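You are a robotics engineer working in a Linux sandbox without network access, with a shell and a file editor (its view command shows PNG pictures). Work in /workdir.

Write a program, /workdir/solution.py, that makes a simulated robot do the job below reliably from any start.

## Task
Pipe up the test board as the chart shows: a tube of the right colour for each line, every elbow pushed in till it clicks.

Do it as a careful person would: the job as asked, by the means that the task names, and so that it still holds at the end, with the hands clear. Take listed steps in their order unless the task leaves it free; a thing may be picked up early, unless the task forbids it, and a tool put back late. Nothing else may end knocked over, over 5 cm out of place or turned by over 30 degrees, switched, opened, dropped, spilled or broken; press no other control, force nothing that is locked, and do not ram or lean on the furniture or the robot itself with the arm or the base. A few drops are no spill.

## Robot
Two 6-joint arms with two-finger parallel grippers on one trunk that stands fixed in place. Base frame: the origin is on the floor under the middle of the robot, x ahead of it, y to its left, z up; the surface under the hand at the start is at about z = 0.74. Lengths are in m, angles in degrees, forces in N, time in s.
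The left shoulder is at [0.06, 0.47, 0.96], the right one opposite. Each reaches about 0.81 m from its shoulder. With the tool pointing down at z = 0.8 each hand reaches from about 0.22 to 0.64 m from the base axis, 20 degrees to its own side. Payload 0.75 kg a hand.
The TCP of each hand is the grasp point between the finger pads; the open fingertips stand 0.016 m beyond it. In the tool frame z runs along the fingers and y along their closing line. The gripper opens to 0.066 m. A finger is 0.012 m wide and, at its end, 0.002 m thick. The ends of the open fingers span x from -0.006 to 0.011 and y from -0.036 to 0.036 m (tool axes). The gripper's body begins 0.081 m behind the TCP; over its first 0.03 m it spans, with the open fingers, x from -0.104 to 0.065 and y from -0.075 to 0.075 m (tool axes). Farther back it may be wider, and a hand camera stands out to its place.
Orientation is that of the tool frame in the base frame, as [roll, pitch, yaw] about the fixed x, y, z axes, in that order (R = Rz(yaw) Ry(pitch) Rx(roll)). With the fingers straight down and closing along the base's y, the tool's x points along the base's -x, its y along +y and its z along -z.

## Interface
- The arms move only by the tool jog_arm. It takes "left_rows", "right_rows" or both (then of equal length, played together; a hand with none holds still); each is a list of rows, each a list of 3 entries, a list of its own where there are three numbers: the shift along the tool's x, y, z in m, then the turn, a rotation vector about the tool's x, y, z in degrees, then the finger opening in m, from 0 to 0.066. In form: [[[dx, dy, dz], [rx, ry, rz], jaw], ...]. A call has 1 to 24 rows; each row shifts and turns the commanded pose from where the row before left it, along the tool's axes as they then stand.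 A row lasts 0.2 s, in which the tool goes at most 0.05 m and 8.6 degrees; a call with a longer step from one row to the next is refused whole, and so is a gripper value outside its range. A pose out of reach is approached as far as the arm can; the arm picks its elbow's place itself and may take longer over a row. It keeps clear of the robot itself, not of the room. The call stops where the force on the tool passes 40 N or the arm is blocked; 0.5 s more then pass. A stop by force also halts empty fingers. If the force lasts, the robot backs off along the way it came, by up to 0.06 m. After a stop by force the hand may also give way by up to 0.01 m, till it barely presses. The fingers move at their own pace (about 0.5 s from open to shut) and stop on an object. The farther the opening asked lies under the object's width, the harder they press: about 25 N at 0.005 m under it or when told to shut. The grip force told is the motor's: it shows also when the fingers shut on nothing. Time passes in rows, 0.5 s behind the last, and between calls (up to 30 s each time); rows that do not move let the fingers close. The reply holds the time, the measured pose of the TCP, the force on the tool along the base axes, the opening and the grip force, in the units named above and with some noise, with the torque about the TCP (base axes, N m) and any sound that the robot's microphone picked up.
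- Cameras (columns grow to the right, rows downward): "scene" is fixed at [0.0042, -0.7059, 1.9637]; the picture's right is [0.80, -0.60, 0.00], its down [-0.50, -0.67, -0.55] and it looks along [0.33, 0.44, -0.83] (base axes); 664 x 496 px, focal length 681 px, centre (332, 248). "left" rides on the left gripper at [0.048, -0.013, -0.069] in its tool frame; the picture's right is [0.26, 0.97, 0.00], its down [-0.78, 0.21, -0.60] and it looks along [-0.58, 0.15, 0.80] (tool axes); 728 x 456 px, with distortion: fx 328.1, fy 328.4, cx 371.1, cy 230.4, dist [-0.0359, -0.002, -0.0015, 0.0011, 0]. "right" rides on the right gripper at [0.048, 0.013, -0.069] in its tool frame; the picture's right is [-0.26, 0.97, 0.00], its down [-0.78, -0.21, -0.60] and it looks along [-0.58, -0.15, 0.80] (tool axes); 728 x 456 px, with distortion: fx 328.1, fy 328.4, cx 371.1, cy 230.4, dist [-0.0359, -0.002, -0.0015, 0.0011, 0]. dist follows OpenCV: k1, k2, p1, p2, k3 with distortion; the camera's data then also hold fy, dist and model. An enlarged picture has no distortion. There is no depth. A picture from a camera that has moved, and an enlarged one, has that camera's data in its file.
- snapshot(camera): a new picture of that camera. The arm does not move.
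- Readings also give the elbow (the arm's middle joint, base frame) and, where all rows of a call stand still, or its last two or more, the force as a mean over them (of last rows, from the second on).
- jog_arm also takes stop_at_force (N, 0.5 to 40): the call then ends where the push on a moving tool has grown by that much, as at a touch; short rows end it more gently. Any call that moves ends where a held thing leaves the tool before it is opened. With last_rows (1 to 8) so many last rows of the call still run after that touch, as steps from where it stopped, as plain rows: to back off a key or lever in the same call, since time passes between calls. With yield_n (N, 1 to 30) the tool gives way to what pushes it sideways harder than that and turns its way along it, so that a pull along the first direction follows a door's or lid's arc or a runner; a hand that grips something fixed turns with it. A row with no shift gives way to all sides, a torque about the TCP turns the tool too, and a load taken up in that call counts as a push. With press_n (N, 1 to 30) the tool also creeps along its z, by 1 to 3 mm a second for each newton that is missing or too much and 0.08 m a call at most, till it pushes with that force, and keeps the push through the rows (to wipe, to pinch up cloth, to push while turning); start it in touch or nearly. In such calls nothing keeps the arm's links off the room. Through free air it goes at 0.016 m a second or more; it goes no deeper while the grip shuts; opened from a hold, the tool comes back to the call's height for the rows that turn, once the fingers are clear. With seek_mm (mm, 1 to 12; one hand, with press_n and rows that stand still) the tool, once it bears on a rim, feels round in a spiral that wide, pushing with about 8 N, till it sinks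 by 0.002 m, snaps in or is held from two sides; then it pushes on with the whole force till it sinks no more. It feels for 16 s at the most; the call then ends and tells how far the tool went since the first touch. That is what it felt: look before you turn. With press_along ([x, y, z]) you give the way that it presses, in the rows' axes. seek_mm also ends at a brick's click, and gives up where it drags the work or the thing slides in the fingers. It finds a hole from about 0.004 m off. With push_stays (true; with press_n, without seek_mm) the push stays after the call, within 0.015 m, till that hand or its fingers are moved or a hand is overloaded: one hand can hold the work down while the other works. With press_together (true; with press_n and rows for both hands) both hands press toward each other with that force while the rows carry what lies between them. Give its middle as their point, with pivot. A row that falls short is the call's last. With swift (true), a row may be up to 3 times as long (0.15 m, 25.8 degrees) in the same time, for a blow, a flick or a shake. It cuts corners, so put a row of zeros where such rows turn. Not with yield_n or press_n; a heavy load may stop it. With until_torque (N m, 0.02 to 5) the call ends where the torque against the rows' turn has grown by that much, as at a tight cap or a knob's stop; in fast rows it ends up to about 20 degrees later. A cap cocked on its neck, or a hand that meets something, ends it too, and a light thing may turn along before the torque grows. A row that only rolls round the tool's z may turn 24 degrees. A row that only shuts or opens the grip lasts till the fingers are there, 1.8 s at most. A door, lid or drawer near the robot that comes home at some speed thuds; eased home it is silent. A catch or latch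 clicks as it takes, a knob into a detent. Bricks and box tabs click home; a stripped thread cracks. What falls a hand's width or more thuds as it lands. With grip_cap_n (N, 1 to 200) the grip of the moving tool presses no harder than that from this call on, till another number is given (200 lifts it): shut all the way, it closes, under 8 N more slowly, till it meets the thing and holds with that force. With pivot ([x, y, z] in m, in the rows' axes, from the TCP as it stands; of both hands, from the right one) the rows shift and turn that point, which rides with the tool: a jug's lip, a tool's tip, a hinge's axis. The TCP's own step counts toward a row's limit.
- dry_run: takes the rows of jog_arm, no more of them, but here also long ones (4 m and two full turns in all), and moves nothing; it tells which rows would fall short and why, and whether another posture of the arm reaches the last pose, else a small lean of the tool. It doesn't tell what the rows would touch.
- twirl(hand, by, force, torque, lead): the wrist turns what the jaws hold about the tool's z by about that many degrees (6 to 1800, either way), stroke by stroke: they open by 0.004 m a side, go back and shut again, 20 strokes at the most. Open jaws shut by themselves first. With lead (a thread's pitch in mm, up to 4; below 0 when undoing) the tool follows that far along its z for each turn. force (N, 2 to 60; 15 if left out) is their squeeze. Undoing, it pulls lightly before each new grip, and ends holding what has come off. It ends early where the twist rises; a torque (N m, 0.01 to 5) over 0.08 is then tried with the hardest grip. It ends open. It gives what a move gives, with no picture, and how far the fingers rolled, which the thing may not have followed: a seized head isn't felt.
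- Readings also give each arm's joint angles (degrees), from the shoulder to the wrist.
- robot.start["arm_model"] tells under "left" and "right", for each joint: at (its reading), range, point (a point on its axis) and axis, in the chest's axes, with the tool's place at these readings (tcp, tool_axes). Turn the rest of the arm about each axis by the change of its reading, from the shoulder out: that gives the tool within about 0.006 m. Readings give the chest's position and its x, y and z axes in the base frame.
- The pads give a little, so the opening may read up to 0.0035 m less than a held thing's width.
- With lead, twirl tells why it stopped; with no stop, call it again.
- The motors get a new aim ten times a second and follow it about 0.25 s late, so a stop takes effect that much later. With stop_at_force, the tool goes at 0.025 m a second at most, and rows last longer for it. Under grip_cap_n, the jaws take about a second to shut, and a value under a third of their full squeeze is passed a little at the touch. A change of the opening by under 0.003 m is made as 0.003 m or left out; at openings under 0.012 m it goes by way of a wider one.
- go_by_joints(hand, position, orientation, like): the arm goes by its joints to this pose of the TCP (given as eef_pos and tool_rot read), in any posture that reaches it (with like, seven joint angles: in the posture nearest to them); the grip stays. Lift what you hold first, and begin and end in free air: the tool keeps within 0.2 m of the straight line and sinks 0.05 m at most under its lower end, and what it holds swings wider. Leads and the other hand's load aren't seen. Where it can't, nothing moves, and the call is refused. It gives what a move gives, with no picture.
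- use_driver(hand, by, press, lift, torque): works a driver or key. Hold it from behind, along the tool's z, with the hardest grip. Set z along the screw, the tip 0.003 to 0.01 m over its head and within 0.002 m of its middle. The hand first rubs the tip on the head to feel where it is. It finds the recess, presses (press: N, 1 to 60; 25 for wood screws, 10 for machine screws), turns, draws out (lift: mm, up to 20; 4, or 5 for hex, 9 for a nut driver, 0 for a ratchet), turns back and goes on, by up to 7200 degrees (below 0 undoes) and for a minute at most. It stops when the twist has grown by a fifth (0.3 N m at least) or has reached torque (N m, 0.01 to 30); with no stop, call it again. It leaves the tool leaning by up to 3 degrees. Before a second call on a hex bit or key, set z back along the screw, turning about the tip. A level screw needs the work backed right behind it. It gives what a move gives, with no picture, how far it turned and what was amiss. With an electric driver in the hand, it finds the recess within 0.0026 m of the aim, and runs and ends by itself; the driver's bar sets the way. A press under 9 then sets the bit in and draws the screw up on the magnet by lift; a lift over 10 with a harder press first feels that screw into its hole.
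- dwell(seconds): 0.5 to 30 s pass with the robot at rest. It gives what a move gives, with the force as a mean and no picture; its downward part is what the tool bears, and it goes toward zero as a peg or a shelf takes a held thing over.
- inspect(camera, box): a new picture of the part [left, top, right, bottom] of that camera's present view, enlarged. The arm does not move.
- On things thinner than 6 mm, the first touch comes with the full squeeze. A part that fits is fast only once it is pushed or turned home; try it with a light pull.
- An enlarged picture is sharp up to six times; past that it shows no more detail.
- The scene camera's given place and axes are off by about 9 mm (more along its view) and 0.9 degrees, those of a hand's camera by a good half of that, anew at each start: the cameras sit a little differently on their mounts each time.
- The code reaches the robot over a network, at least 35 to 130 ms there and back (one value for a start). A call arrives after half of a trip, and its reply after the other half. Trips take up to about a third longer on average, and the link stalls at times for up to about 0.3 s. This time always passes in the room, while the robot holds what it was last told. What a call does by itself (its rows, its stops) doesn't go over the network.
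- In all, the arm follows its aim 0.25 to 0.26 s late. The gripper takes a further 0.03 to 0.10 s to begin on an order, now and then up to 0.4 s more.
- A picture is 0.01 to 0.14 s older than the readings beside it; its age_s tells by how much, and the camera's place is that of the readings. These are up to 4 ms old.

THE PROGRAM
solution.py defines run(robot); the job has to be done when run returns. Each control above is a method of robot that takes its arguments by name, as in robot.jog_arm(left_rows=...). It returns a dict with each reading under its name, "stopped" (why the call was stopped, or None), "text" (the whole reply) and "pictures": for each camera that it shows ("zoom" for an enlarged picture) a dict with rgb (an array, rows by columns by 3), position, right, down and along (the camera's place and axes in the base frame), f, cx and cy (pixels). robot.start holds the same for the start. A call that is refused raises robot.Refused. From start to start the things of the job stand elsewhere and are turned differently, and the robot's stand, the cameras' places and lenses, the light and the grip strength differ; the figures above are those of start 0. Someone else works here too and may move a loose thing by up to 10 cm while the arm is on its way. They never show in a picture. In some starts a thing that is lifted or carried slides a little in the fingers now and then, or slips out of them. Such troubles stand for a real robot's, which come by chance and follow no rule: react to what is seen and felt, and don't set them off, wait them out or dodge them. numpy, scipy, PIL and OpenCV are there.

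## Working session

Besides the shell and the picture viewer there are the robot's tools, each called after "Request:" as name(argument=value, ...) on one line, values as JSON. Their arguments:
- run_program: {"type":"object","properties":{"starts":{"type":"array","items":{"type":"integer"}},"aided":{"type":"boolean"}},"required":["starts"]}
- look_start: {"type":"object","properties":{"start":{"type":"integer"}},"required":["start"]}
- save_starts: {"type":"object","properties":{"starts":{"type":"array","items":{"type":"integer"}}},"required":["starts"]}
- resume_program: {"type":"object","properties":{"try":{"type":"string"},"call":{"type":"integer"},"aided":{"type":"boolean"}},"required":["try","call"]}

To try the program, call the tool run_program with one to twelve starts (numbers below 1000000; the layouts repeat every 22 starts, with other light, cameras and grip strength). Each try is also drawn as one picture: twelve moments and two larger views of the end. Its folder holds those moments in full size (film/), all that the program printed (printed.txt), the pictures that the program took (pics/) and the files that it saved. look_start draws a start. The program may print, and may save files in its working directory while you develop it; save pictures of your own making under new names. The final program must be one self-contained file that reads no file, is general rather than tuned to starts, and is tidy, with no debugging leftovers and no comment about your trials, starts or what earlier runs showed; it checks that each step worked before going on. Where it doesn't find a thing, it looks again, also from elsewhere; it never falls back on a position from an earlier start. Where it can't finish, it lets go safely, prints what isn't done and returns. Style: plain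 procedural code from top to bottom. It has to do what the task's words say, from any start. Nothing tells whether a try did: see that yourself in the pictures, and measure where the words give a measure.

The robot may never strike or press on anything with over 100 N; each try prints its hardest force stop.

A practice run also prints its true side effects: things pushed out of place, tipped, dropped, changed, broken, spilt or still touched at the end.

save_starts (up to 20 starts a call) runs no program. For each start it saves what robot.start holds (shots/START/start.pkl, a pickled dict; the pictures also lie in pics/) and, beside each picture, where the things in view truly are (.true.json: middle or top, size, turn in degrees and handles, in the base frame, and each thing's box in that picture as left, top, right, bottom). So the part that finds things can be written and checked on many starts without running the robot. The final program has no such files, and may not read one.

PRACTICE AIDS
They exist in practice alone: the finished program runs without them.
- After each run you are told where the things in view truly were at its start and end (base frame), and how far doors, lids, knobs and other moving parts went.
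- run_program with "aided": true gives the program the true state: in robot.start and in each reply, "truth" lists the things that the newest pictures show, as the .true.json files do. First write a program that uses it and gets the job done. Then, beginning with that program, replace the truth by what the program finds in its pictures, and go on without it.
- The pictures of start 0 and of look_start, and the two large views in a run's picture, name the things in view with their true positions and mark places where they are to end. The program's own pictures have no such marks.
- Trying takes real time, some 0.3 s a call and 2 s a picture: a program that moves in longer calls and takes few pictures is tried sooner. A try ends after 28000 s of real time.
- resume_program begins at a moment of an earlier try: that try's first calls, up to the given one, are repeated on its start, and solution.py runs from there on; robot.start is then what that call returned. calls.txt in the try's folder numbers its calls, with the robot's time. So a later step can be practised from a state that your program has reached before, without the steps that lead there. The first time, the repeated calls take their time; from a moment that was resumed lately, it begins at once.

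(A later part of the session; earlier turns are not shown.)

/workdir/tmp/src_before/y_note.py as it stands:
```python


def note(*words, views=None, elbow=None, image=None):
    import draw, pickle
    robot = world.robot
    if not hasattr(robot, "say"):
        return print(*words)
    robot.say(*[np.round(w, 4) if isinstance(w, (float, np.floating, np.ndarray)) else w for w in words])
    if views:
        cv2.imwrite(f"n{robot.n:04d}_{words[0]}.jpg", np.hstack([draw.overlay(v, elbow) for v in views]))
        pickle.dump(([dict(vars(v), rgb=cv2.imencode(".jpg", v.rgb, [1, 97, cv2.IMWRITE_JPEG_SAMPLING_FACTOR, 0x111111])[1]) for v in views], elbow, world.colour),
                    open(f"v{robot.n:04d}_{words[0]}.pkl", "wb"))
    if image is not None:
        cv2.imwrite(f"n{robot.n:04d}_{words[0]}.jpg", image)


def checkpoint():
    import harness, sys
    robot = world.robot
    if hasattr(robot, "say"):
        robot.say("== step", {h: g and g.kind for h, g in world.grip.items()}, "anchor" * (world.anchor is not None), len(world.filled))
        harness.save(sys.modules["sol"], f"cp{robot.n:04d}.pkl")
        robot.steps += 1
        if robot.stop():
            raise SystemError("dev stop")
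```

```bash
cd /workdir; cat src/h_pick.py src/i_insert.py
```

```text
# ---------------------------------------------------------------- picking a tube up

PICK_JAW = 0.022


def survey(area):
    """Find the tubes in an area; on a hand's side, first where they were last."""
    aims, known, views = table_points(area, 0.03), world.tubes[area], []
    if known and area != "board":
        lines = np.vstack([tube.line[::3] for tube in known])
        aims = aims[length(aims[:, None, :2] - lines[:, :2]).min(axis=1) < 0.05]
    for hand in pickers(area):
        park(OTHER[hand])
        own = aims[SIDE[hand] * (aims[:, 1] - world.board[1, 3]) < 0.1] if area == "board" else aims
        views += look_over(hand, own, 7 if known or area == "board" else 10)
    if area == "board" and "pop" in world.heard:
        world.heard.discard("pop")
        for line in world.lines:
            maps = [stack_maps(view, [has_colour(view, line.colour)]) for view in views]
            world.filled -= {port for port in line.ports if evidence(views, maps, seat_of(port)[None])[0].max() < 0.5}
    world.tubes[area] = find_tubes(views, table_points(area, 0.004), 0.064 if area == "board" else 0.04)
    world.last_survey = area
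    note("tubes", area, *[f"{tube.colour}:{tube.score:.0f}{'*' * len(tube.ports)}" for tube in world.tubes[area]], keep=views if area == "board" else None)
    if area != "board" and len(world.tubes[area]) < len(known):
        world.tubes[area] = []
        survey(area)


def pickers(area):
    return HANDS if area == "board" else [area]


def tube_balls(tubes):
    """Balls that fill tubes and their elbows."""
    middles = np.vstack([tube.line for tube in tubes])
    return middles, np.concatenate([np.r_[0.014, np.full(len(tube.line) - 2, 0.0025), 0.014] for tube in tubes])


def burden(tube, tubes):
    """How many of the other tubes lie on this one."""
    own, count = tube_balls([tube]), 0
    for other in tubes:
        middles, radii = tube_balls([other])
        offsets = middles - own[0][:, None]
        over = length(offsets[..., :2]) < np.maximum(radii, own[1][:, None]) + 0.002
        count += other is not tube and bool(np.any(over & (offsets[..., 2] > 0.0005)))
    return count


def finger_costs(hand, poses, jaws, others):
    """How much the balls `others` are in the way of a hand that comes down to poses and closes."""
    gaps = []
    for back, jaw in [(0.04, jaws[0]), (0.02, jaws[0])] + [(0, jaw) for jaw in jaws]:
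        gaps.append(ball_gaps(hand_at(hand, backed_off(poses, back), jaw), others))
    return 400 * np.maximum(0, 0.004 - np.min(gaps, axis=0))


def tube_grasp(hand, tube, tubes):
    """The best way to pinch a tube near one of its elbows."""
    line = tube.line.copy()
    line[2:-2] = (line[1:-3] + 2 * line[2:-2] + line[3:-1]) / 4
    choices = []
    for path in [line] if tube.ports else [line, line[::-1]]:
        for n in range(4, 22):
            along = unit(path[n + 1] - path[n - 1])
            across = unit(np.cross(along, UP))
            pitch, lean, flip = (v.ravel() * DEG for v in np.meshgrid(np.arange(-45, 46, 15), np.arange(-30, 31, 15), [0, 180]))
            rot = np.column_stack([along, across, np.cross(along, across)]) @ turn(0, lean) @ turn(1, pitch) @ turn(2, flip)
            poses = frame(rot, path[n] - (TIP - 0.007) * rot[..., 2])
            balls = hand_balls(hand, PICK_JAW)
            sunk = np.maximum(0, TABLE_Z - (place(poses, balls[:, :3])[..., 2] - balls[:, 3]).min(axis=1))
            poses = backed_off(poses, sunk / np.maximum(-rot[:, 2, 2], 0.3))
            cost = (abs(STUB + (n - 1) * STEP - 0.05) / 0.03 + 300 * max(0, 0.04 - length(path[n] - path[0]))
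                    + 1.5 * angle_between(path[n + 2] - path[n], path[n] - path[n - 2]) + 1.5 * pitch ** 2 + lean ** 2
                    + 2 * (1 + rot[:, 2, 2]) + 0.3 * (flip > 0) + 150 * sunk + 1500 * np.maximum(0, sunk - 0.006)
                    + posture_cost(hand, poses)[1] + posture_cost(hand, shifted(poses, 0.05 * UP))[1])
            middles, radii = tube_balls(tubes)
            foreign = (length(middles - path[n]) > 0.02) | (length(middles[:, None] - path[n - 3:n + 6]).min(axis=1) > 0.002)
            for k in np.argsort(cost)[:4]:
                if np.isfinite(cost[k]):
                    gap = room_gaps(arm_balls(hand, solve_joints(hand, shifted(poses[k], 0.01 * UP))[0], PICK_JAW))
                    total = (cost[k] + 600 * max(0, 0.006 - gap) + world.dice.uniform(0, 0.1 + world.mishaps)
                             + finger_costs(hand, poses[k], (PICK_JAW, 0.012, 0.004), (middles[foreign], radii[foreign])))
                    choices.append(Record(cost=total, pose=poses[k], path=path, at=n, low=sunk[k] > 0.003))
    return min(choices, key=lambda choice: choice.cost, default=Record(cost=np.inf))


def tube_offset(hand, grasp):
    """How far to the side of the fingers' middle the hand's camera sees the tube; None if it is gone."""
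    view = close_up(hand, grasp.path[grasp.at], 0.04)
    if view is None:
        return 0
    shifts = np.arange(-0.008, 0.0081, 0.0005)
    points = grasp.path[grasp.at - 2:grasp.at + 3] + shifts[:, None, None] * grasp.pose[:3, 1]
    depth = np.minimum(thickness([view], world.colour, points)[0], 0.002).mean(axis=1)
    note("offset", shifts[depth.argmax()], depth.max(), image=view.rgb[..., ::-1])
    return shifts[depth.argmax()] if depth.max() > -0.001 else None


def come_down(hand, pose):
    """Go down to a pose, or till the fingertips rest lightly on what is under them."""
    free = world.reply[hand + "_ft_force"][2]
    for _ in range(2):
        glide(hand, pose, stride=0.006)
        push = world.reply[hand + "_ft_force"][2] - free
        if push > 12:
            glide(hand, shifted(tool(hand), 0.0003 * UP), stride=0.006)
        if push > 6 or tool(hand)[2, 3] < pose[2, 3] + 0.002:
            break


def unrack(hand, tube):
    """Lift one of a tube's elbows out of the hole it stands in and lay it down; False if none stands in one."""
    for end in sorted((tube.line[0], tube.line[-1])[:2 - len(tube.ports)], key=lambda end: -end[2]):
        spot = place(inverse(world.board), end)
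        if end[2] > TABLE_Z + 0.028 and (abs(spot[0]) > 0.18 or length((spot - PORT_POINTS) * FLAT).min() < 0.008):
            elbow, points = find_elbow(hand, end, 0.018, 40)
            if elbow[2, 2] < -0.95:
                take_standing(hand, elbow, points)
                try:
                    glide(hand, shifted(tool(hand), 0.024 * UP), stride=0.006)
                    glide(hand, shifted(tool(hand), 0.035 * elbow[:3, 0]), stride=0.01)
                finally:
                    let_go(hand)
                return True
    return False


def pinch(hand, grasp):
    """Pinch a tube where it lies; returns how the hand holds it."""
    set_jaw(hand, PICK_JAW)
    travel(hand, backed_off(grasp.pose, 0.06))
    glide(hand, backed_off(grasp.pose, 0.025), stride=0.02)
    offset = tube_offset(hand, grasp)
    if offset is None:
        glide(hand, backed_off(grasp.pose, 0.06))
        raise Setback("the tube is no longer where it was")
    pose = shifted(grasp.pose, offset * grasp.pose[:3, 1])
    settle(hand, backed_off(pose, 0.015), 0.002, 2)
    come_down(hand, shifted(pose, -0.002 * grasp.low * UP))
    note("down", place(inverse(pose), tool(hand)[:3, 3]), grasp.low, grasp.cost)
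    set_jaw(hand, 0)
    if not 0.001 < opening(hand) < 0.0045:
        let_go(hand)
        raise Setback("the fingers missed the tube")
    stub, before, spot, after = place(inverse(tool(hand)), grasp.path[[0, grasp.at - 1, grasp.at, grasp.at + 1]])
    way = unit(after - before)
    return Record(kind="tube", outlet=spot * [1, 0, 1] + 0.02 * way, way=way, stub=stub, spent=STEP * grasp.at + 0.007)


def peel(hand, way, far):
    """Peel the pinched tube off the table toward its far end, till it hangs from the hand."""
    draw = world.dice.uniform
    glide(hand, shifted(tool(hand), 0.05 * UP), stride=0.015)
    spots = draw([0.3, -0.3, 0], [0.6, 0.3, 0], (3000, 3)) + [0, -0.2 * SIDE[hand], TABLE_Z + 0.33]
    poses = tool_pose(spots, draw(0, 70, 3000) * DEG, outward(hand, far) + draw(-1, 1, 3000), draw(-np.pi, np.pi, 3000))
    lower, lower_costs = posture_cost(hand, shifted(poses, -0.14 * UP))
    costs = 25 * length((spots - far)[:, :2]) + lower_costs + (poses[:, :3, :3] @ way)[:, 2]
    top = go_to_first(((n, {hand: lower[n]}) for n, _ in best_postures({hand: poses}, costs)), "lift the tube", stride=0.025)
    glide(hand, poses[top], stride=0.02)


def pick(hand, grasp):
    """Pick a tube up; if it will not come, put it back."""
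    grip, spot = pinch(hand, grasp), tool(hand)
    try:
        if world.anchor is None:
            peel(hand, grip.way, grasp.path[-1])
        else:
            glide(hand, shifted(spot, 0.05 * UP + 0.025 * unit(world.anchor - spot[:3, 3])), stride=0.01)
    except Setback:
        world.strayed = True
        go({hand: solve_joints(hand, shifted(spot, 0.025 * UP))[0]}, stride=0.02)
        let_go(hand)
        raise
    world.grip[hand], world.hanging = grip, (grip.spent - HANGING - 0.03) * UP
    check_grips()


def present(hand):
    """Hold the tube over the board, with its short end toward the other hand."""
    draw, stub = world.dice.uniform, world.grip[hand].stub
    spots = meeting_points(3000)
    poses = tool_pose(spots, draw(20, 100, 3000) * DEG, outward(hand, spots.mean(axis=0)) + draw(-1, 1, 3000), draw(-np.pi, np.pi, 3000))
    poses = shifted(poses, spots - place(poses, stub))
    wanted = unit(world.shoulder[OTHER[hand]] - spots.mean(axis=0) + 0.3 * UP)
    costs = 2 * angle_between(poses[:, :3, :3] @ stub - poses[:, :3, 2] * TIP, wanted) ** 2 + restlessness(3000)
    go_to_first(best_postures({hand: poses}, costs - 15 * spots[:, 2] * (world.anchor is not None)), "show the tube", stride=0.025)


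def bring_outlet(hand, spots, costs, purpose):
    """Bring the place where the tube leaves a hand to one of the spots, with the tube pointing down."""
    grip = world.grip[hand]
    poses = frame(Rotation.random(len(spots), random_state=world.dice).as_matrix())
    poses = shifted(poses, spots - place(poses, grip.outlet))
    costs = costs + 2 * poses[:, 2, :3] @ grip.way + 2 * np.maximum(0, poses[:, 2, 2] + 0.3) + restlessness(len(spots))
    go_to_first(best_postures({hand: poses}, costs), purpose, stride=0.025)


def give_up_end(hand):
    """Raise the tube well over the board, and let the end that is in one hand drop."""
    draw, spots = world.dice.uniform, meeting_points(1000)
    spots = {OTHER[hand]: spots, hand: spots + draw([-0.1, 0, -0.12], [0.1, 0.2, 0], (1000, 3)) * [1, -SIDE[hand], 1]}
    poses = {side: forward(side, reach_with_wrist(side, spots[side], joints(side)[3:] * draw(0.6, 1, (1000, 3)))) for side in HANDS}
    go_to_first(best_postures(poses, np.zeros(1000)), None, stride=0.025)
    let_go(hand)


def put_down(hand):
    """Lay the held tube on the hand's side of the table; with one end seated, as far that way as it reaches."""
    draw = world.dice.uniform
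    make_room(OTHER[hand])
    if world.anchor is None:
        spots = place(world.board, draw([0.22, 0.02, 0.25], [0.32, 0.1, 0.28], (4000, 3)) * [SIDE[hand], 1, 1])
        bring_outlet(hand, spots, 0, None)
        spots = tool(hand)[:3, 3] * FLAT + draw([-0.16, -0.03, TABLE_Z + 0.045], [-0.1, 0.03, TABLE_Z + 0.06], (2000, 3))
        world.grip[hand] = None
    else:
        spots = world.anchor + draw([-0.15, -0.17, 0.015], [0.1, 0.17, 0.04], (2000, 3))
    poses = forward(hand, reach_with_wrist(hand, spots, joints(hand)[3:] * draw(0.3, 1, (2000, 3))))
    go_to_first(best_postures({hand: poses}, 8 * SIDE[hand] * spots[:, 1]), None, stride=0.02)
    let_go(hand)
    world.strayed |= abs(tool(hand)[1, 3] - world.board[1, 3]) < 0.2
    world.unsure.add(hand)
    world.tubes[hand] = []


# ---------------------------------------------------------------- pushing an elbow home

STIFFNESS = np.array([240, 240, 240, 90, 90, 30])  # of the joints, in N m per radian
BEARINGS = np.arange(0, 360, 5) * DEG
LEANS = np.array([30, 35, 40]) * DEG


def seatings(hand, port, elbow):
    """Tool poses that seat an elbow, held as given, in a port, one for each bearing of its arm; and their costs."""
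    seats = frame(turn(2, BEARINGS) @ turn(0, np.pi), seat_of(port))
    poses = seats @ inverse(elbow)
    q, costs = posture_cost(hand, poses)
    middles, radii = arm_balls(hand, q, 0.026)
    gaps = room_distance(middles) - radii
    costs = 3 * (costs + posture_cost(hand, shifted(poses, 0.05 * UP))[1]) + 300 * np.maximum(0, 0.012 - gaps[:, FINGER_BALLS:].min(axis=1))
    for other in set(world.line.ports) - {port}:
        chord = seat_of(other) - place(seats, OUTLET)
        if other in world.filled:
            costs += 100 * np.maximum(0, length(chord + 0.05 * UP) - SPAN + 0.01)
        costs += 4 * np.maximum(0, -np.sum(unit(chord) * seats[:, :3, 0], axis=1) - 0.3)
    tube = place(seats, np.linspace([0.01, 0, 0], [0.07, 0, 0], 13))
    for other in PORTS:
        if other != port:
            near = np.exp(-(length((tube - mouth(other))[..., :2]) / 0.015) ** 2) * np.linspace(1, 0.3, 13)
            costs = costs + (1 if other in world.filled else 2) * near.max(axis=1)
    return poses, np.where(gaps.min(axis=1) > -0.002, costs, np.inf)


def seating_cost(hand, port, elbow):
    """How hard it is to seat an elbow, held as given, going by the better of the bearings."""
    return np.minimum(np.sort(seatings(hand, port, elbow)[1])[:8], 10).mean()


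def stretch():
    """Draw the tube straight between the hands, to take out the bends that it has kept."""
    draw = world.dice
    middles, rot = draw.uniform([0.33, -0.06, 0.92], [0.5, 0.06, 1.15], (20000, 3)), Rotation.random(20000, random_state=draw).as_matrix()
    poses, costs = {}, 0
    for hand, way in zip(HANDS, (0, np.pi)):
        awry = draw.normal(0, 0.3, (20000, 3)) * [0, 1, 1]
        end = frame(rot @ turn(2, way), middles) @ frame(turn(0, draw.uniform(-np.pi, np.pi, 20000)), (0.0015 - TAUT / 2, 0, 0))
        poses[hand] = end @ frame(Rotation.from_rotvec(awry).as_matrix()) @ inverse(frame(origin=OUTLET)) @ inverse(world.grip[hand].elbow)
        costs = costs + 2 * length(awry) ** 2
    world.span = TAUT
    try:
        go_to_first(best_postures(poses, costs), "straighten the tube", stride=0.025)
    finally:
        world.span = SPAN


def over_port(hand, port):
    """Bring the elbow over a port, with the other hand's camera on it; returns the bearing of its arm."""
    poses, costs = seatings(hand, port, world.grip[hand].elbow)

    def choices():
        for n in np.argsort(costs + restlessness(len(costs)))[:30]:
            if np.isfinite(costs[n]):
                q = solve_joints(hand, shifted(poses[n], (SEATED + 0.04) * UP))[0]
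                points = np.vstack([place(forward(hand, q) @ world.grip[hand].elbow, CORE[2:6]), mouth(port) + 0.006 * AROUND * FLAT])
                views = view_postures(OTHER[hand], points[:8], 0.21, [camera_at(hand, q)[:3, 3]], 35, {hand: q})
                for _, goals in itertools.islice(views, 1):
                    yield n, goals
    return BEARINGS[go_to_first(choices(), "port " + port, stride=0.03)]


def aligned_on(view, port):
    """A view, shifted so that the port's ring is exactly where the board's plan has it."""
    if view is not None:
        rings = find_rings(view, frame(origin=mouth(port)), 0.016, 0.016, 0, 0.0004)
        note("ring", view.hand, rings[length(rings) < 0.004] * 1000)
        for ring in rings[length(rings) < 0.004][:1]:
            view.pose = shifted(view.pose, -ring)
    return view


def stem_tip(hand, port):
    """Where the tip of the held elbow's stem is, from a port's mouth."""
    return place(held_elbow(hand), STEM_TIP) - mouth(port)


def upright(hand, port, offset):
    """The tool pose that holds the elbow upright with the stem's tip at `offset` from a port's mouth."""
    elbow = frame(turn(2, world.bearing) @ turn(0, np.pi), mouth(port) + offset + STEM_TIP[2] * UP)
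    return elbow @ inverse(world.grip[hand].elbow)


def press(hand, port, offset, force):
    """Bring the stem's tip to `offset` and lean on it with a force."""
    q, further = (solve_joints(hand, upright(hand, port, offset + way * unit(force)))[0] for way in (0, 0.002))
    tips = place(forward(hand, q + np.vstack([np.zeros(6), 1e-5 * np.eye(6)])) @ world.grip[hand].elbow, STEM_TIP)
    lean = (tips[1:] - tips[0]) @ force / 1e-5 / STIFFNESS
    lead = STICTION * np.clip((further - joints(hand)) / (0.15 * DEG), -1, 1) * np.any(force)
    send({hand: (q - world.offset[hand] + sag(hand, q) + lead + lean)[None]}, stride=0.004, rest=1)
    note("press", offset * 1000, force, "tip", stem_tip(hand, port) * 1000, world.reply[hand + "_ft_force"])
    check_grips()


def feel_for_bore(hand, port, spot, stray):
    """Set the stem down at a spot on a port's rim and slide it to and fro till it sinks in."""
    for height in (0.007, 0.003, 0.002, 0.002, 0.002):
        glide(hand, upright(hand, port, spot + height * UP), stride=0.006)
        if height < 0.005 and length((stem_tip(hand, port) - spot)[:2]) < 0.0015:
            break
    note("above", spot * 1000, stem_tip(hand, port) * 1000)
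    press(hand, port, stem_tip(hand, port) * FLAT, -3 * UP)
    for sweep in range(6):
        tip = stem_tip(hand, port)
        if tip[2] < -0.0022:
            return length(tip[:2]) < 0.0045
        if sweep == 5 or tip[2] > 0.002 and sweep > 1:
            return False
        through = world.dice.normal(0, stray * (sweep > 0), 3) * FLAT
        way = unit(through - tip * FLAT) * (length(tip[:2]) > 0.0015 or sweep > 0)
        press(hand, port, through + 0.001 * way + min(tip[2], 0) * UP, 1.5 * way - 4.5 * UP)


def enter(hand, port):
    """Put the held elbow's stem into the mouth of a port."""
    world.bearing = over_port(hand, port)
    see_held(hand, views_of_held(hand))
    for attempt in range(7):
        if attempt % 3 == 0:
            glide(hand, upright(hand, port, 0.014 * UP), stride=0.01)
            see_held(hand, [aligned_on(close_up(side, mouth(port) + 0.018 * UP, 0.04), port) for side in HANDS])
        spot = 0.006 * (attempt % 3 > 0) * turn(2, attempt * 100 * DEG)[:, 0]
        if feel_for_bore(hand, port, spot, 0.001 + 0.0002 * attempt):
            return
        glide(hand, upright(hand, port, stem_tip(hand, port) * FLAT + 0.008 * UP), stride=0.006)
    glide(hand, shifted(tool(hand), 0.04 * UP), stride=0.02)
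    raise Setback(f"the stem did not find its way into port {port}")


def push_home(hand, port):
    """Push straight down with a growing force, at last with a twist, till the elbow clicks; True if it did."""
    over, bearing = stem_tip(hand, port) * FLAT, world.bearing
    for force, twist in ((6, 0), (10, 0), (13, 0), (16, 0), (17, 6), (18, -6), (20, 6), (21, -6), (22, 0)):
        world.bearing = bearing + twist * DEG
        if solve_joints(hand, upright(hand, port, -SEATED * UP))[1] < 2 * DEG:
            world.bearing = bearing
        press(hand, port, over + stem_tip(hand, port)[2] * UP, -force * UP)
        depth = -stem_tip(hand, port)[2]
        if "snap" in world.heard or force >= 10 and depth < 0.004 or depth > SEATED + 0.002:
            break
    press(hand, port, stem_tip(hand, port), np.zeros(3))
    return "snap" in world.heard


def take_again(hand, port):
    """Take an elbow again that has slipped from the fingers and may be left standing in its port."""
    world.entered = False
    elbow, tube = find_elbow(hand, seat_of(port), 0.015, 40)
    if elbow[2, 2] > -0.95 or length(place(elbow, STEM_TIP) - mouth(port)) > 0.016:
        raise Setback(f"the elbow has come out of port {port}")
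    world.entered, world.bearing = True, np.arctan2(elbow[1, 0], elbow[0, 0])
    take_standing(hand, elbow, tube)


def seat(hand, port):
    """Put the held elbow into a port, push it home and let go of it; or go on with that where it broke off."""
    if not world.entered:
        world.heard.discard("snap")
        enter(hand, port)
        world.entered = True
    elif not world.grip[hand] and "snap" not in world.heard:
        take_again(hand, port)
    if "snap" not in world.heard and not push_home(hand, port):
        glide(hand, shifted(tool(hand), 0.02 * UP), stride=0.006)
        check_grips()
        world.entered = False
        glide(hand, shifted(tool(hand), 0.03 * UP), stride=0.02)
        raise Setback(f"the elbow did not click into port {port}")
    world.filled.add(port)
    world.entered, world.grip[hand] = False, None
    world.anchor = None if world.filled.issuperset(world.line.ports) else seat_of(port)
    set_jaw(hand, 0.026)
    glide(hand, shifted(tool(hand), 0.05 * UP), stride=0.02)
```

```bash
cd /workdir; cat src/y_note.py src/z_main.py; cat dev/short.py dev/full.sh dev/multi.sh
```

```text
def note(*words, views=None, elbow=None, image=None, keep=None):
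    import draw, pickle
    robot = world.robot
    if not hasattr(robot, "say"):
        return print(*words)
    robot.say(*[np.round(w, 4) if isinstance(w, (float, np.floating, np.ndarray)) else w for w in words])
    if views:
        cv2.imwrite(f"n{robot.n:04d}_{words[0]}.jpg", np.hstack([draw.overlay(v, elbow) for v in views]))
        pickle.dump(([dict(vars(v), rgb=cv2.imencode(".jpg", v.rgb, [1, 97, cv2.IMWRITE_JPEG_SAMPLING_FACTOR, 0x111111])[1]) for v in views], elbow, world.colour),
                    open(f"v{robot.n:04d}_{words[0]}.pkl", "wb"))
    if keep:
        pickle.dump(([dict(vars(v), rgb=cv2.imencode(".jpg", v.rgb, [1, 97, cv2.IMWRITE_JPEG_SAMPLING_FACTOR, 0x111111])[1]) for v in keep], set(world.filled), None),
                    open(f"v{robot.n:04d}_{words[0]}.pkl", "wb"))
    if image is not None:
        cv2.imwrite(f"n{robot.n:04d}_{words[0]}.jpg", image)


def checkpoint():
    import harness, sys
    robot = world.robot
    if hasattr(robot, "say"):
        robot.say("== step", {h: g and g.kind for h, g in world.grip.items()}, "anchor" * (world.anchor is not None), len(world.filled))
        harness.save(sys.modules["sol"], f"cp{robot.n:04d}.pkl")
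        robot.steps += 1
        if robot.stop():
            raise SystemError("dev stop")


# ---------------------------------------------------------------- the job

def park(hand):
    travel(hand, tool_pose([0.33, -0.42 * SIDE[hand], 1.02], 10 * DEG, 0, 0))


def make_room(hand):
    """Draw a hand back to its own side, turning it as little as may be."""
    if -SIDE[hand] * tool(hand)[1, 3] < 0.25:
        spots = world.dice.uniform([0.25, 0.25, 0.95], [0.45, 0.4, 1.15], (300, 3)) * [1, -SIDE[hand], 1]
        poses = forward(hand, reach_with_wrist(hand, spots, joints(hand)[3:] * world.dice.uniform(0.6, 1, (300, 3))))
        go_to_first(best_postures({hand: poses}, np.zeros(300)), "make room")


def body_options(hand, port):
    """Grasps on an elbow's body and their costs; those with which the hand can seat it in a port are the cheapest."""
    grasps = body_grasps(np.append(LEANS, np.array([-25, 20, 55, 70, 90, 110]) * DEG))
    costs = np.array([seating_cost(hand, port, inverse(grasp)) for grasp in grasps[:len(LEANS)]])
    return grasps, np.append(np.minimum(costs - costs.min(), 2), [2.5] * (len(grasps) - len(LEANS)))


def reach_cost(hand, port):
    return min(seating_cost(hand, port, inverse(grasp)) for grasp in body_grasps(LEANS))


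def can_seat(hand, port):
    """Whether a hand holds the elbow so that it can well be seated in a port."""
    grip = world.grip[hand]
    return grip.kind == "body" and seating_cost(hand, port, grip.elbow) < reach_cost(hand, port) + 2


def take_other_end(taker):
    """Let the tube hang straight down from the other hand, and take its lower elbow by the stem."""
    world.hanging = world.hanging * UP
    make_room(taker)
    bring_outlet(OTHER[taker], meeting_points(4000), 0, "let the tube hang")
    take_free_end(taker, "stem", *stem_grasps(), True)


def take_first_end(picker, inserter, port):
    """Pass a tube that has just been picked up to the other hand: by the near elbow, or failing that the far one."""
    taker, free = OTHER[picker], world.anchor is None
    if free and world.mishaps in (2, 4, 5):
        return take_other_end(taker)
    present(picker)
    if taker == inserter and (world.mishaps < 3 or not free):
        take_free_end(taker, "body", *body_options(inserter, port), False)
    else:
        take_free_end(taker, "stem", *stem_grasps(), False)
    let_go(picker)


def open_ports(line):
    return [port for port in line.ports if port not in world.filled]


def open_lines():
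    """The lines still to do; those whose tube had to be put down come last."""
    return sorted((line for line in world.lines if open_ports(line)), key=lambda line: line.put_down)


def next_tube(areas):
    """Area, hand, tube, grasp and line to go on with: a tube that lies on top and is easy to take."""
    options, lines = [], open_lines()
    for area in areas:
        tubes = world.tubes[area]
        for tube, hand in itertools.product(tubes, pickers(area)):
            wanted = [line for line in lines if line.colour == tube.colour and tube.ports == world.filled & set(line.ports)]
            aside = np.abs(place(inverse(world.board), tube.line)[:, 0]).min()
            if wanted and (area != "board" or aside < 0.15):
                grasp = tube_grasp(hand, tube, tubes)
                cost = (min(grasp.cost, 50) + 4 * burden(tube, tubes) + max(0, -tube.score - 5) + 0.5 * lines.index(wanted[0])
                        + sum(length(tube.line - spot).min() < 0.01 for spot in world.missed))
                options.append((cost, (area, hand, tube, grasp, wanted[0])))
    return min(options, key=lambda option: option[0], default=(0, None))[1]


def choose_tube():
    """Look for the next tube: first over the board if one may have come to lie there, then on the sides."""
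    if world.strayed or "pop" in world.heard or any(len(open_ports(line)) == 1 for line in world.lines):
        survey("board")
        choice = next_tube(["board"])
        if choice:
            return choice
        world.strayed = False
    while True:
        for area in sorted(world.unsure):
            survey(area)
            world.unsure.discard(area)
        choice = next_tube(HANDS)
        if not choice:
            world.unsure, world.strayed = set(HANDS), True
            raise Setback("no tube was found for a line")
        if choice[0] == world.last_survey:
            return choice
        world.unsure.add(choice[0])


def fetch_tube():
    """Choose the next tube and its line, and pick it up."""
    world.anchor = None
    area, hand, tube, grasp, line = choose_tube()
    world.line, world.colour, world.last_survey, world.stretched, world.steps = line, line.colour, None, False, 0
    line.inserter = min(HANDS, key=lambda side: sum(reach_cost(side, port) for port in open_ports(line)))
    line.ports.sort(key=lambda port: length(mouth(port)[:2] - [0.35, 0]))
    note("next", hand, line, grasp.cost, burden(tube, world.tubes[area]))
    world.missed.append(tube.line[len(tube.line) // 2])
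    park(OTHER[hand])
    if world.mishaps % 4 == 3 or not unrack(hand, tube):
        if not np.isfinite(grasp.cost):
            raise Setback("the tube lies out of reach")
        world.anchor = next((seat_of(port) for port in tube.ports), None)
        pick(hand, grasp)
        world.tubes[area] = [other for other in world.tubes[area] if other is not tube]
    world.missed.pop()


def start_afresh():
    """Put down a tube with which there is no getting on."""
    world.line.put_down += 1
    if world.entered or world.mishaps > 8:
        world.entered, world.strayed = False, True
        for hand in holders():
            let_go(hand)
    if len(holders()) == 2:
        give_up_end(world.line.inserter)
    for hand in holders():
        put_down(hand)


def next_step():
    """Do what comes next, going by what the hands hold."""
    check_grips()
    if not holders() and not world.entered:
        return fetch_tube()
    world.steps += 1
    if world.mishaps > 5 or world.steps > 24:
        return start_afresh()
    inserter, helper, port = world.line.inserter, OTHER[world.line.inserter], open_ports(world.line)[0]
    pinching = [hand for hand in holders() if world.grip[hand].kind == "tube"]
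    if world.entered:
        seat(inserter, port)
    elif pinching and len(holders()) == 2:
        give_up_end(pinching[0])
    elif pinching:
        take_first_end(pinching[0], inserter, port)
    elif holders() == [helper]:
        take_over(inserter, "body", *body_options(inserter, port))
    elif len(holders()) == 2:
        if not world.stretched:
            world.stretched = True
            stretch()
        if can_seat(inserter, port) and world.mishaps < 3:
            seat(inserter, port)
        else:
            give_up_end(inserter)
    elif can_seat(inserter, port) and world.anchor is None:
        take_other_end(helper)
    elif can_seat(inserter, port) and world.mishaps != 3:
        seat(inserter, port)
    elif world.grip[inserter].kind == "body" and (world.anchor is not None or world.mishaps < 2):
        take_over(helper, "stem", *stem_grasps())
    else:
        take_other_end(helper)


def begin(robot):
    start = robot.start
    world.robot = robot
    world.shoulder = {hand: np.round(start["chest position"], 3) + start["arm_model"][hand]["point"][1] for hand in HANDS}
    world.offset = {hand: np.zeros(6) for hand in HANDS}
    world.mount = {hand: nominal_mount(hand) for hand in HANDS}
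    world.calibration = np.zeros(28)
    world.board = frame(turn(2, -np.pi / 2), [0.46, -0.03, TABLE_Z + PORT_HEIGHT])
    world.chart = chart_pose(np.array([0, 0.17, 0])), (-0.36, -0.17, -0.3), (0.36, 0.15, 0)
    world.read = {}
    world.dice = np.random.default_rng(0)
    world.grip = {hand: None for hand in HANDS}
    world.tubes = {area: [] for area in HANDS + ("board",)}
    world.unsure, world.last_survey, world.strayed, world.missed = set(HANDS), None, False, []
    world.lines, world.line, world.filled, world.entered = [], None, set(), False
    world.anchor, world.span, world.heard, world.mishaps = None, SPAN, set(), 0
    take_readings(start)
    world.command = dict(world.read)
    world.jaw = {hand: JAW_OPEN for hand in HANDS}
    world.camera_bias = {hand: start["pictures"][hand]["position"] - (tool(hand) @ world.mount[hand])[:3, 3]
                         for hand in HANDS}
    world.lens = {hand: make_view(hand, start["pictures"][hand]) for hand in HANDS}


def prepare():
    """Calibrate the arms and read the chart."""
    for tries_left in (2, 1, 0):
        try:
            calibrate()
            world.lines = read_chart()
            return
        except Setback as setback:
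            note("SETBACK", setback)
            world.mishaps += 1
            if not tries_left:
                raise


def work():
    """Take step after step till all lines are done; after a setback, go on from where things stand."""
    world.mishaps = 0
    for _ in range(300):
        checkpoint()
        try:
            if not open_lines() and "pop" not in world.heard:
                return
            next_step() if open_lines() else survey("board")
            world.mishaps = 0
        except Setback as setback:
            note("SETBACK", setback)
            world.mishaps += 1
            if world.mishaps > 12:
                raise
    raise Setback("there were too many setbacks")


def clear_hands():
    """Put down what is still held, and draw both hands back to their sides."""
    for _ in range(3):
        try:
            if holders():
                start_afresh()
            for hand in sorted(HANDS, key=lambda hand: SIDE[hand] * tool(hand)[1, 3]):
                park(hand)
            return
        except Setback:
            world.mishaps += 5


def run(robot):
    begin(robot)
    try:
        prepare()
        work()
    except Setback as setback:
        left = ", ".join("-".join(line.ports) for line in open_lines()) or "all lines"
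        print(f"Not done: {left} ({setback}).")
    clear_hands()
"""short.py RUN..: one short line for each tube"""
import sys,re,glob
AB={'elbow was not found':'LOST','did not click':'NOCLICK','force on the tool':'FORCE','slipped out':'slip','no way to take':'notake','did not find its way':'NOBORE','missed the elbow':'missE','held thing':'left','no tube was':'notube','missed the tube':'missT','not where it was':'moved','not in the fingers':'badgrip','out of reach':'reach','no way was found':'noway','blocked':'BLOCK','no free way':'nofree'}
for pat in sys.argv[1:]:
  for d in sorted(glob.glob(f'/workdir/runs/{pat}*'),key=lambda d:(d.split('/')[-1][:3],int(d.split('start')[-1]))):
    out=[]
    for l in open(d+'/log.txt'):
        m=re.match(r'\[(\d+) \d+s\] +(\S+) ?(.*)',l)
        if not m:
            if re.match(r'\S*(Error|error)',l): out.append(['!!'+l.strip()[:100],'',1])
            continue
        n,k,r=m.groups(); w=None
        if k=='next': w='/ '+r.split()[0][0]+':'+re.search(r"colour='(\w)",r)[1]+re.search(r"ports=(\[.*?\])",r)[1].replace("'",'').replace(' ','')+re.search(r"inserter='(\w)",r)[1]
        elif k=='SETBACK': w=next((v for a,v in AB.items() if a in r),r[:20])
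        elif k=='FAULT': w='#'+r
        elif k=='reply:': w='+' if 'snap' in r else 'POP' if "'pop" in r else None
        if w:
            if out and out[-1][0]==w: out[-1][2]+=1
            else: out.append([w,n,1])
    print(d.split('/')[-1],' '.join(w+(f'x{c}' if c>1 else '')+('' if w=='+' else '@'+n) for w,n,c in out))
#!/bin/bash
cat > /workdir/solution.py <<EOT
import sys; sys.path.insert(0,'/workdir/dev')
from harness import *
def run(robot):
    drive(robot,stop=lambda w,P:${1:-False})
EOT
#!/bin/bash
# multi.sh: solution.py that goes on from the checkpoint whose state matches robot.start (see harness.auto)
cat > /workdir/solution.py <<EOT
import sys; sys.path.insert(0,'/workdir/dev')
from harness import *
def run(robot):
    drive(robot,auto(robot),stop=lambda w,P:${1:-False})
EOT
```

```bash
cd /workdir; cat dev/harness.py; python3 dev/short.py 035_start9 035_start12 035_start27 035_start10 035_start11 035_start14; tail -20 runs/035_start19/log.txt | cut -c1-200
```

```text
"""Dev helpers: load the parts into one module, log calls, keep checkpoints."""
import glob, pickle, sys, time, types, traceback, os, copy
import numpy as np
np.set_printoptions(precision=4,suppress=True,linewidth=200)
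def source(): return ''.join(open(f).read() for f in sorted(glob.glob('/workdir/src/*.py')))
def load(text=None):
    m=types.ModuleType('sol'); sys.modules['sol']=m
    if text is None:
        for f in sorted(glob.glob('/workdir/src/*.py')): exec(compile(open(f).read(),f,'exec'),m.__dict__)
    else: exec(compile(text,'program.py','exec'),m.__dict__)
    return m
class Proxy:
    def __init__(s,robot,base=0):
        s.robot=robot; s.start=robot.start; s.Refused=robot.Refused; s.n=base; s.f=open('log.txt','w',buffering=1); s.last=None; s.t=0; s.trace=(); s.stop=lambda:False; s.rec=open('rec.pkl','wb'); s.steps=0
    def say(s,*a): print(f'[{s.n} {s.t:.0f}s]',*a,file=s.f)
    def __getattr__(s,name):
        def call(**kw):
            r=getattr(s.robot,name)(**kw); s.n+=1; s.last=r; s.t=r.get('t',s.t)
            extra={k:v for k,v in r.items() if k not in('text','pictures','truth','t','taken') and v is not None and not k.startswith(('left_','right_','chest')) and 'allow a turn' not in k and 'times; it has' not in k and 'stops so far' not in k}
            if extra: s.say('   reply:',extra)
            if name=='jog_arm':
                m=sys.modules['sol']; pickle.dump(dict(n=s.n,kw=kw,r={k:v for k,v in r.items() if k not in('pictures','truth','text')},cmd=dict(m.world.command)),s.rec); s.rec.flush()
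            if s.trace and name not in('snapshot','inspect'):
                m=sys.modules['sol']
                for h in s.trace: s.say('  ',name,h,'pos',np.array(r[h+'_eef_pos']),'cmd',m.forward(h,m.world.command[h])[:3,3],'F',r[h+'_ft_force'],'M',r[h+'_moment'],'op',r[h+'_opening'],r[h+'_grasp_force'])
            return r
        return call
def save(m,name):
    w={k:v for k,v in m.world.__dict__.items() if k!='robot'}; w['calls']=m.world.robot.n
    pickle.dump(w,open(name,'wb'))
def restore(m,path,robot=None):
    w=pickle.load(open(path,'rb')); m.world.__dict__.update(dict(dice=np.random.default_rng(0),grip={'left':None,'right':None},anchor=None)); m.world.__dict__.update(dict(heard=set(),strayed=False,missed=[],entered=False,steps=0,line=None)); m.world.__dict__.update(w)
    W=m.world
    if hasattr(W,'tubes'):
        W.tubes.setdefault('board',[])
        for t in sum(W.tubes.values(),[]): t.__dict__.setdefault('ports',set())
    for l in getattr(W,'lines',[]): l.__dict__.setdefault('put_down',0)
    for g in W.grip.values():
        if g and not hasattr(g,'spent'): g.spent,g.way=(0.042,m.unit(g.outlet-g.stub)) if g.kind=='tube' else (0,g.elbow[:3,0])
    if robot is not None: m.world.robot=Proxy(robot,w['calls']); return m.world.robot
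def drive(robot,cp=None,stop=None,after=None):
    """Run the parts from the start or from a checkpoint; the program text is kept in the try's folder."""
    open('program.py','w').write(source()); m=load(); t0=time.time()
    P=restore(m,cp,robot) if cp else Proxy(robot)
    if 100<=start_number()<200:
        K=['drop','dropa','half','down','halfa','long','downa']; k=2*start_number()%7; inject(m,K[k:]+K[:k])
    if stop: P.stop=lambda:stop(m.world,P)
    try:
        if cp: m.take_readings(robot.start); (after or (lambda m:m.work()))(m)
        else: m.run(P)
    except Exception as e:
        P.say(traceback.format_exc()); print('ended by',repr(e)[:200])
    save(m,'end.pkl'); print("filled",len(m.world.filled),'mishaps',m.world.mishaps,'calls',P.n,'real',round(time.time()-t0))
def load_views(path):
    import cv2
    vs,elbow,colour=pickle.load(open(path,'rb'))
    return [types.SimpleNamespace(**dict(v,rgb=cv2.imdecode(v['rgb'],1))) for v in vs],elbow,colour
def auto(robot):
    """the newest checkpoint that goes with the moment resumed"""
    import re
    s=robot.start; best=None
    for d in sorted(glob.glob('/workdir/runs/*_start'+os.getcwd().split('_start')[-1].split('_')[0]))[::-1]:
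        for f in glob.glob(d+'/cp*.pkl'):
            w=pickle.load(open(f,'rb'))
            gap=sum(np.abs(np.array(w['reply'][h+'_eef_pos'])-s[h+'_eef_pos']).sum() for h in('left','right'))+0.001*abs(w['reply']['t']-s['t'])
            if best is None or gap<best[0]-1e-9: best=gap,f
        if best and best[0]<0.003: break
    print('from',best); return best[1]
def start_number(): return int(os.getcwd().split('_start')[-1].split('_')[0].split('/')[0])
def inject(m,kinds):
    """dev only: one made-up fault for each tube, in turn"""
    w=m.world; step0,press0=m.next_step,m.press; S=dict(done=set())
    def kind():
        n=len(w.filled)//2
        return None if n in S['done'] else kinds[n%len(kinds)]
    def mark(): w.robot.say('FAULT',kind()); S['done'].add(len(w.filled)//2)
    def slip(h): m.set_jaw(h,0.03); m.pause(1.0); m.set_jaw(h,0)
    def next_step():
        H=m.holders(); k=kind(); one=len(H)==1 and w.grip[H[0]].kind!='tube'
        if k=='drop' and one and w.anchor is None or k=='dropa' and one and w.anchor is not None and w.grip[H[0]].kind=='body': mark(); slip(H[0])
        if k=='down' and len(H)==2 or k=='downa' and one and w.anchor is not None: mark(); w.mishaps=6
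        if k=='long' and len(H)==1 and not one: mark(); w.mishaps=2
        return step0()
    def press(hand,port,offset,force):
        press0(hand,port,offset,force)
        if force[2]==-10 and 'snap' not in w.heard and (kind()=='half' or kind()=='halfa' and w.anchor is not None):
            mark(); m.set_jaw(hand,0.026); m.glide(hand,m.shifted(m.tool(hand),0.04*m.UP)); m.set_jaw(hand,0); m.check_grips()
    m.next_step,m.press=next_step,press
035_start9 / l:r[A,UP]r@120 +x2 / r:y[AUX,C]r@312 NOCLICK@447 +x2 / l:y[OUT,X]l@515 +x2 / r:g[B,DOWN]r@688 missEx2@725 NOCLICKx3@861 missEx2@976 +x2 / l:b[2,P]r@1129 + NOCLICK@1246 + / l:b[3,G]r@1279 missE@1371 +x2 / r:b[IN,1]l@1481 NOCLICKx2@1613 + FORCE@1798 +
035_start12 / l:r[A,UP]r@119 +x2 / l:y[AUX,C]r@283 moved@373 +x2 / r:g[DOWN,B]l@489 + NOCLICK@610 + / l:b[P,2]l@645 +x2 / r:b[3,G]l@843 +x2 / r:y[OUT,X]l@981 +x2 / l:b[IN,1]l@1123 reach@1205 +x2
035_start27 / l:r[A,UP]r@119 / l:y[AUX,C]r@165 LOSTx2@267 missE@356 LOST@408 left@441 slip@443 + reach@542 + / r:b[IN,1]l@590 +x2 / r:y[OUT,X]l@729 + NOCLICKx3@878 + / r:g[B,DOWN]r@984 + left@1130 slip@1132 left@1133 / r:g[B,DOWN]r@1167 notake@1196 reach@1221 + / l:r[A,UP]rx2@1353 +x2 / l:b[2,P]r@1550 LOSTx6@1642 / r:b[3,G]r@1789 missE@1832 moved@1856 +x2 / l:b[2,P]r@2010 + NOCLICKx5@2178 +
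035_start10 / l:r[A,UP]r@119 +x2 / l:y[OUT,X]l@323 +x2 / r:g[DOWN,B]l@507 missE@577 slip@609 LOST@670 + NOCLICK@770 + / l:b[P,2]l@808 +x2 / r:b[IN,1]l@1047 BLOCK@1159 NOCLICK@1174 +x2 / r:y[AUX,C]r@1280 NOBOREx5@1458 +x2 / l:b[3,G]l@1941 NOCLICKx2@2079 +x2
035_start11 / r:y[AUX,C]r@101 +x2 / l:y[OUT,X]l@281 + FORCEx5@491 left@500 slip@502 / r:y[OUT,X]l@536 notake@571 LOST@600 notake@627 LOST@654 notake@673 LOST@699 / l:y[OUT,X]l@738 FORCEx2@751 POP@753 FORCE@753 the elbow does not h@853 + / l:y[OUT,X]r@975 notakex6@1010 / r:b[2,P]r@1216 +x2 / r:g[B,DOWN]r@1401 missEx2@1453 + NOCLICK@1624 + / l:b[IN,1]l@1699 FORCE@1864 +x2 / l:y[OUT,X]r@1984 NOCLICK@2084 reach@2090 + / l:r[A,UP]r@2159 +x2 / l:b[3,G]r@2299 LOSTx8@2341 / r:b[3,G]r@2588 LOSTx6@2697 / r:b[3,G]r@2850 missE@2897 movedx2@2934 LOSTx6@2982 / r:b[3,G]r@3138 moved@3196 LOSTx3@3287 left@3417 slip@3419 LOST@3466 NOBOREx3@3608 LOST@3841 NOCLICK@3909 NOBOREx2@3987 / l:b[3,G]r@4148 NOBORE@4296 reach@4302 NOCLICK@4338 LOST@4387 NOCLICK@4506 NOBOREx2@4583 LOST@4702 NOBOREx3@4809 LOSTx2@5018 left@5044 slip@5046 / r:b[3,G]r@5080 missT@5092 / r:b[3,G]r@5127 NOCLICKx3@5267 + reach@5384 +
035_start110 / l:r[A,UP]r@121 #down@199 / r:y[AUX,C]r@248 left@334 slip@336 +x2 / r:g[B,DOWN]r@455 + #halfa@596 slip@601 + / r:b[2,P]r@707 #long@719 + NOCLICK@847 + / l:b[IN,1]l@882 + #downa@984 / r:b[IN,1]l@1022 FORCE@1031 / r:b[IN,1]l@1066 POP@1122 + / r:b[IN,1]r@1191 POP@1203 LOSTx6@1230 / r:b[3,G]r@1384 POP@1395 FORCE@1398 / r:b[2,P]r@1433 LOSTx6@1474 / l:b[3,G]r@1675 missE@1760 +x2 / l:b[IN,1]l@1914 FORCE@1921 / l:y[OUT,X]r@1971 +x2 / r:b[2,P]r@2120 left@2129 / r:b[2,P]r@2164 FORCE@2173 / r:b[2,P]r@2207 missT@2219 / r:b[2,P]r@2254 missT@2266 / r:b[2,P]r@2298 the tube is no longe@2304 / r:b[2,P]r@2339 FORCE@2348 / r:b[2,P]r@2382 left@2389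 / l:b[IN,1]l@2422 missT@2435 / r:b[IN,1]l@2469 missT@2480 / r:b[IN,1]l@2515 FORCE@2524 / r:b[IN,1]l@2557 missT@2569 / r:b[IN,1]l@2604 missT@2617 / r:b[IN,1]l@2651 missT@2661
035_start111 / r:g[DOWN,B]l@110 #long@121 moved@183 + left@335 slip@337 / r:g[DOWN,B]l@372 + / r:y[AUX,C]r@553 missE@652 + #downa@706 / l:y[AUX,C]r@744 LOST@864 BLOCKx3@908 POP@931 + / r:y[AUX,C]l@1012 movedx2@1057 notake@1167 FORCE@1289 + / l:b[P,2]l@1352 #drop@1414 slip@1419 / l:b[P,2]l@1468 +x2 / l:y[OUT,X]l@1636 FORCE@1782 left@1790 slip@1792 + #dropa@1841 slip@1846 / r:y[OUT,X]l@1881 notake@1909 + / l:b[3,G]l@2039 noway@2051 missE@2133 #half@2176 slip@2181 +x2 / l:r[A,UP]r@2268 #down@2391 / l:r[A,UP]r@2421 noway@2434 missE@2524 +x2 / r:b[IN,1]l@2628 LOSTx6@2709 / r:b[IN,1]l@2918 LOSTx6@3016 / l:b[IN,1]l@3213 LOSTx5@3315 noway@3456 / r:b[IN,1]l@3494 noway@3506 LOSTx2@3553 nowayx3@3665 missE@3750 nofree@3789 + #halfa@3971 slip@3976 +
035_start112 / l:r[A,UP]r@122 #drop@156 slip@161 / r:r[A,UP]r@196 LOST@296 +x2 / l:y[AUX,C]r@430 + #dropa@549 slip@554 / l:y[AUX,C]r@589 notakex2@629 LOSTx3@683 notake@754 / r:y[OUT,X]l@793 POP@829 / r:y[OUT,X]l@866 LOSTx6@944 / r:b[2,P]r@1137 +x2 / r:g[B,DOWN]r@1323 missE@1364 nofree@1398 #half@1496 slip@1501 NOCLICK@1533 +x2 / r:y[AUX,C]r@1621 #down@1715 / l:b[3,G]r@1746 LOSTx6@1841 / r:b[IN,1]l@1992 LOSTx6@2080 / r:b[3,G]r@2301 LOSTx6@2397 / l:b[IN,1]l@2627 missE@2724 +x2 / r:b[3,G]r@2835 LOSTx6@2926 / r:b[3,G]r@3092 badgripx2@3135 + #halfa@3234 slip@3239 LOST@3262 / l:b[3,G]r@3296 notake@3325 LOSTx4@3354 notake@3455 / l:b[3,G]r@3493 LOSTx6@3533 / l:b[3,G]r@3719 NOCLICKx2@3796 reach@3827 + / l:y[OUT,X]l@3933 #long@3945 +x2 / l:y[AUX,C]r@4092 LOSTx6@4179 / r:y[AUX,C]r@4372 missE@4462 + #downa@4503 / l:y[AUX,C]r@4541 +
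035_start113 / r:y[AUX,C]r@134 LOST@232 #half@276 slip@281 +x2 / l:r[A,UP]r@375 notake@441 LOST@471 #down@498 / l:y[OUT,X]l@530 +x2 / r:g[B,DOWN]r@737 NOCLICK@857 + #halfa@1005 slip@1010 LOST@1031 / l:g[B,DOWN]r@1065 notakex2@1106 LOSTx2@1156 notake@1202 LOST@1243 / r:b[2,P]r@1281 missT@1295 / r:g[B,DOWN]r@1330 FORCE@1345 / r:g[B,DOWN]r@1379 + / r:b[2,P]r@1479 #long@1493 missE@1591 +x2 / l:b[3,G]r@1760 missE@1842 + #downa@1884 / l:b[3,G]r@1923 notakex6@1958 / l:b[3,G]r@2080 + / l:r[A,UP]r@2164 #drop@2205 slip@2210 / l:r[A,UP]r@2243 reach@2277 FORCE@2459 +x2 / l:b[IN,1]l@2562 + #dropa@2688 slip@2693 / r:b[IN,1]l@2727 LOST@2828 notake@2851 +
035_start14 / l:y[OUT,X]l@122 FORCE@130 / l:y[OUT,X]l@146 +x2 / r:b[P,2]l@345 / r:y[AUX,C]r@413 left@575 slip@577 +x2 / r:b[P,2]l@686 NOCLICK@793 +x2 / r:g[DOWN,B]l@864 + NOCLICK@1085 NOBOREx9@1169 NOCLICK@2022 NOBORE@2104 / r:g[DOWN,B]l@2171 FORCE@2301 NOCLICKx2@2313 + / l:b[3,G]l@2415 missT@2427 / l:b[3,G]l@2484 FORCE@2492 / l:b[3,G]l@2508 +x2 / l:r[A,UP]r@2699 FORCEx4@2868 slip@2873 left@2879 slip@2881 / l:r[A,UP]r@2915 FORCE@2928 +x2 / l:b[IN,1]l@3088 POP@3100 FORCE@3103 / l:b[3,G]l@3137 POP@3152 notake@3206 LOSTx5@3228 / l:b[IN,1]l@3365 + NOCLICK@3581 badgripx5@3584 / l:b[3,G]l@3638 FORCE@3651 / l:b[IN,1]l@3684 POP@3729 FORCEx2@3792 left@3794 slip@3796 / l:b[3,G]lx2@3829 +x2 / l:b[IN,1]l@4111 +x2
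  File "/workdir/src/z_main.py", line 242, in run
    work()
    ~~~~^^
  File "/workdir/src/z_main.py", line 215, in work
    next_step() if open_lines() else survey("board")
    ~~~~~~~~~^^
  File "/workdir/src/z_main.py", line 137, in next_step
    return fetch_tube()
  File "/workdir/src/z_main.py", line 104, in fetch_tube
    area, hand, tube, grasp, line = choose_tube()
                                    ~~~~~~~~~~~^^
  File "/workdir/src/z_main.py", line 84, in choose_tube
    choice = next_tube(["board"])
  File "/workdir/src/z_main.py", line 73, in next_tube
    grasp = tube_grasp(hand, tube, tubes)
  File "/workdir/src/h_pick.py", line 76, in tube_grasp
    + 1.5 * angle_between(path[n + 2] - path[n], path[n] - path[n - 2]) + 1.5 * pitch ** 2 + lean ** 2
                          ~~~~^^^^^^^
IndexError: index 19 is out of bounds for axis 0 with size 19
```

```bash
cd /workdir; grep -hE "^\[[0-9]+ [0-9]+s\] +(red|blue|yellow|green) " runs/035_start*/log.txt | cut -c1-150 | awk '$3=="blue"||$3=="yellow"'; ls runs/035_start19 | head -30; ls runs/035_start19/pics | sed -n 1,60p | tr '\n' ' '
```

```text
[56 94s] yellow [ 32.2 122.6 122.7] 4.666 0.0
[56 94s] blue [26.3 31.  31.2] 4.666 0.0
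[55 92s] yellow [ 32.3 122.5 122.6] 3.9058 0.0
[55 92s] blue [27.4 32.1 32.3] 3.9058 0.0
[58 99s] yellow [ 26.8 117.2] 4.8982 0.0
[58 99s] blue [25.7 30.4 30.5] 4.8982 0.0
[64 97s] yellow [ 29.4 119.8 119.9] 4.0444 0.0
[64 97s] blue [27.1 31.8 32. ] 4.0444 0.0
[57 102s] yellow [ 31.  121.4 121.5] 4.7872 0.0
[57 102s] blue [26.8 31.5 31.6] 4.7872 0.0
[55 89s] yellow [ 26.9 117.3 117.4] 4.0201 0.0
[55 89s] blue [27.3 32.1 32.2] 4.0201 0.0
[56 97s] yellow [ 29.8 120.2] 3.8776 0.0
[56 97s] blue [26.1 30.8 31. ] 3.8776 0.0
[58 104s] yellow [ 35.1 125.3 125.4] 4.3382 0.0
[58 104s] blue [25.8 30.5 30.7] 4.3382 0.0
[56 95s] yellow [ 34.6 125. ] 1.184 0.6273
[56 95s] blue [ 94.8 100.2 100.7] 1.184 0.6273
[56 94s] yellow [ 32.6 122.4 122.5] 3.8627 0.0
[56 94s] blue [28.6 32.2 32.3] 3.8627 0.0
[57 99s] yellow [ 28.9 119.3 119.4] 4.0 0.0
[57 99s] blue [26.  30.7 30.9] 4.0 0.0
[58 98s] yellow [ 56.9 147.2] 4.2369 0.0
[58 98s] blue [33.  37.5 37.6] 4.2369 0.0
calls.txt
cp0056.pkl
cp0130.pkl
cp0179.pkl
cp0230.pkl
cp0250.pkl
cp0266.pkl
cp0285.pkl
cp0316.pkl
cp0351.pkl
cp0365.pkl
cp0399.pkl
cp0417.pkl
cp0432.pkl
cp0451.pkl
cp0506.pkl
cp0555.pkl
cp0583.pkl
cp0612.pkl
cp0626.pkl
cp0666.pkl
cp0682.pkl
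cp0702.pkl
cp0716.pkl
cp0747.pkl
cp0775.pkl
cp0806.pkl
cp0842.pkl
cp0857.pkl
cp0887.pkl
000_left.json 000_left.png 000_right.json 000_right.png 000_scene.json 000_scene.png 004_left.json 004_left.png 006_left.json 006_left.png 009_left.json 009_left.png 011_left.json 011_left.png 013_left.json 013_left.png 016_left.json 016_left.png 019_left.json 019_left.png 021_left.json 021_left.png 023_left.json 023_left.png 026_left.json 026_left.png 032_right.json 032_right.png 034_right.json 034_right.png 036_right.json 036_right.png 039_right.json 039_right.png 041_right.json 041_right.png 044_right.json 044_right.png 046_right.json 046_right.png 049_right.json 049_right.png 051_right.json 051_right.png 054_right.json 054_right.png 060_right.json 060_right.png 062_right.json 062_right.png 065_right.json 065_right.png 068_right.json 068_right.png 070_right.json 070_right.png 075_left.json 075_left.png 077_left.json 077_left.png 
```

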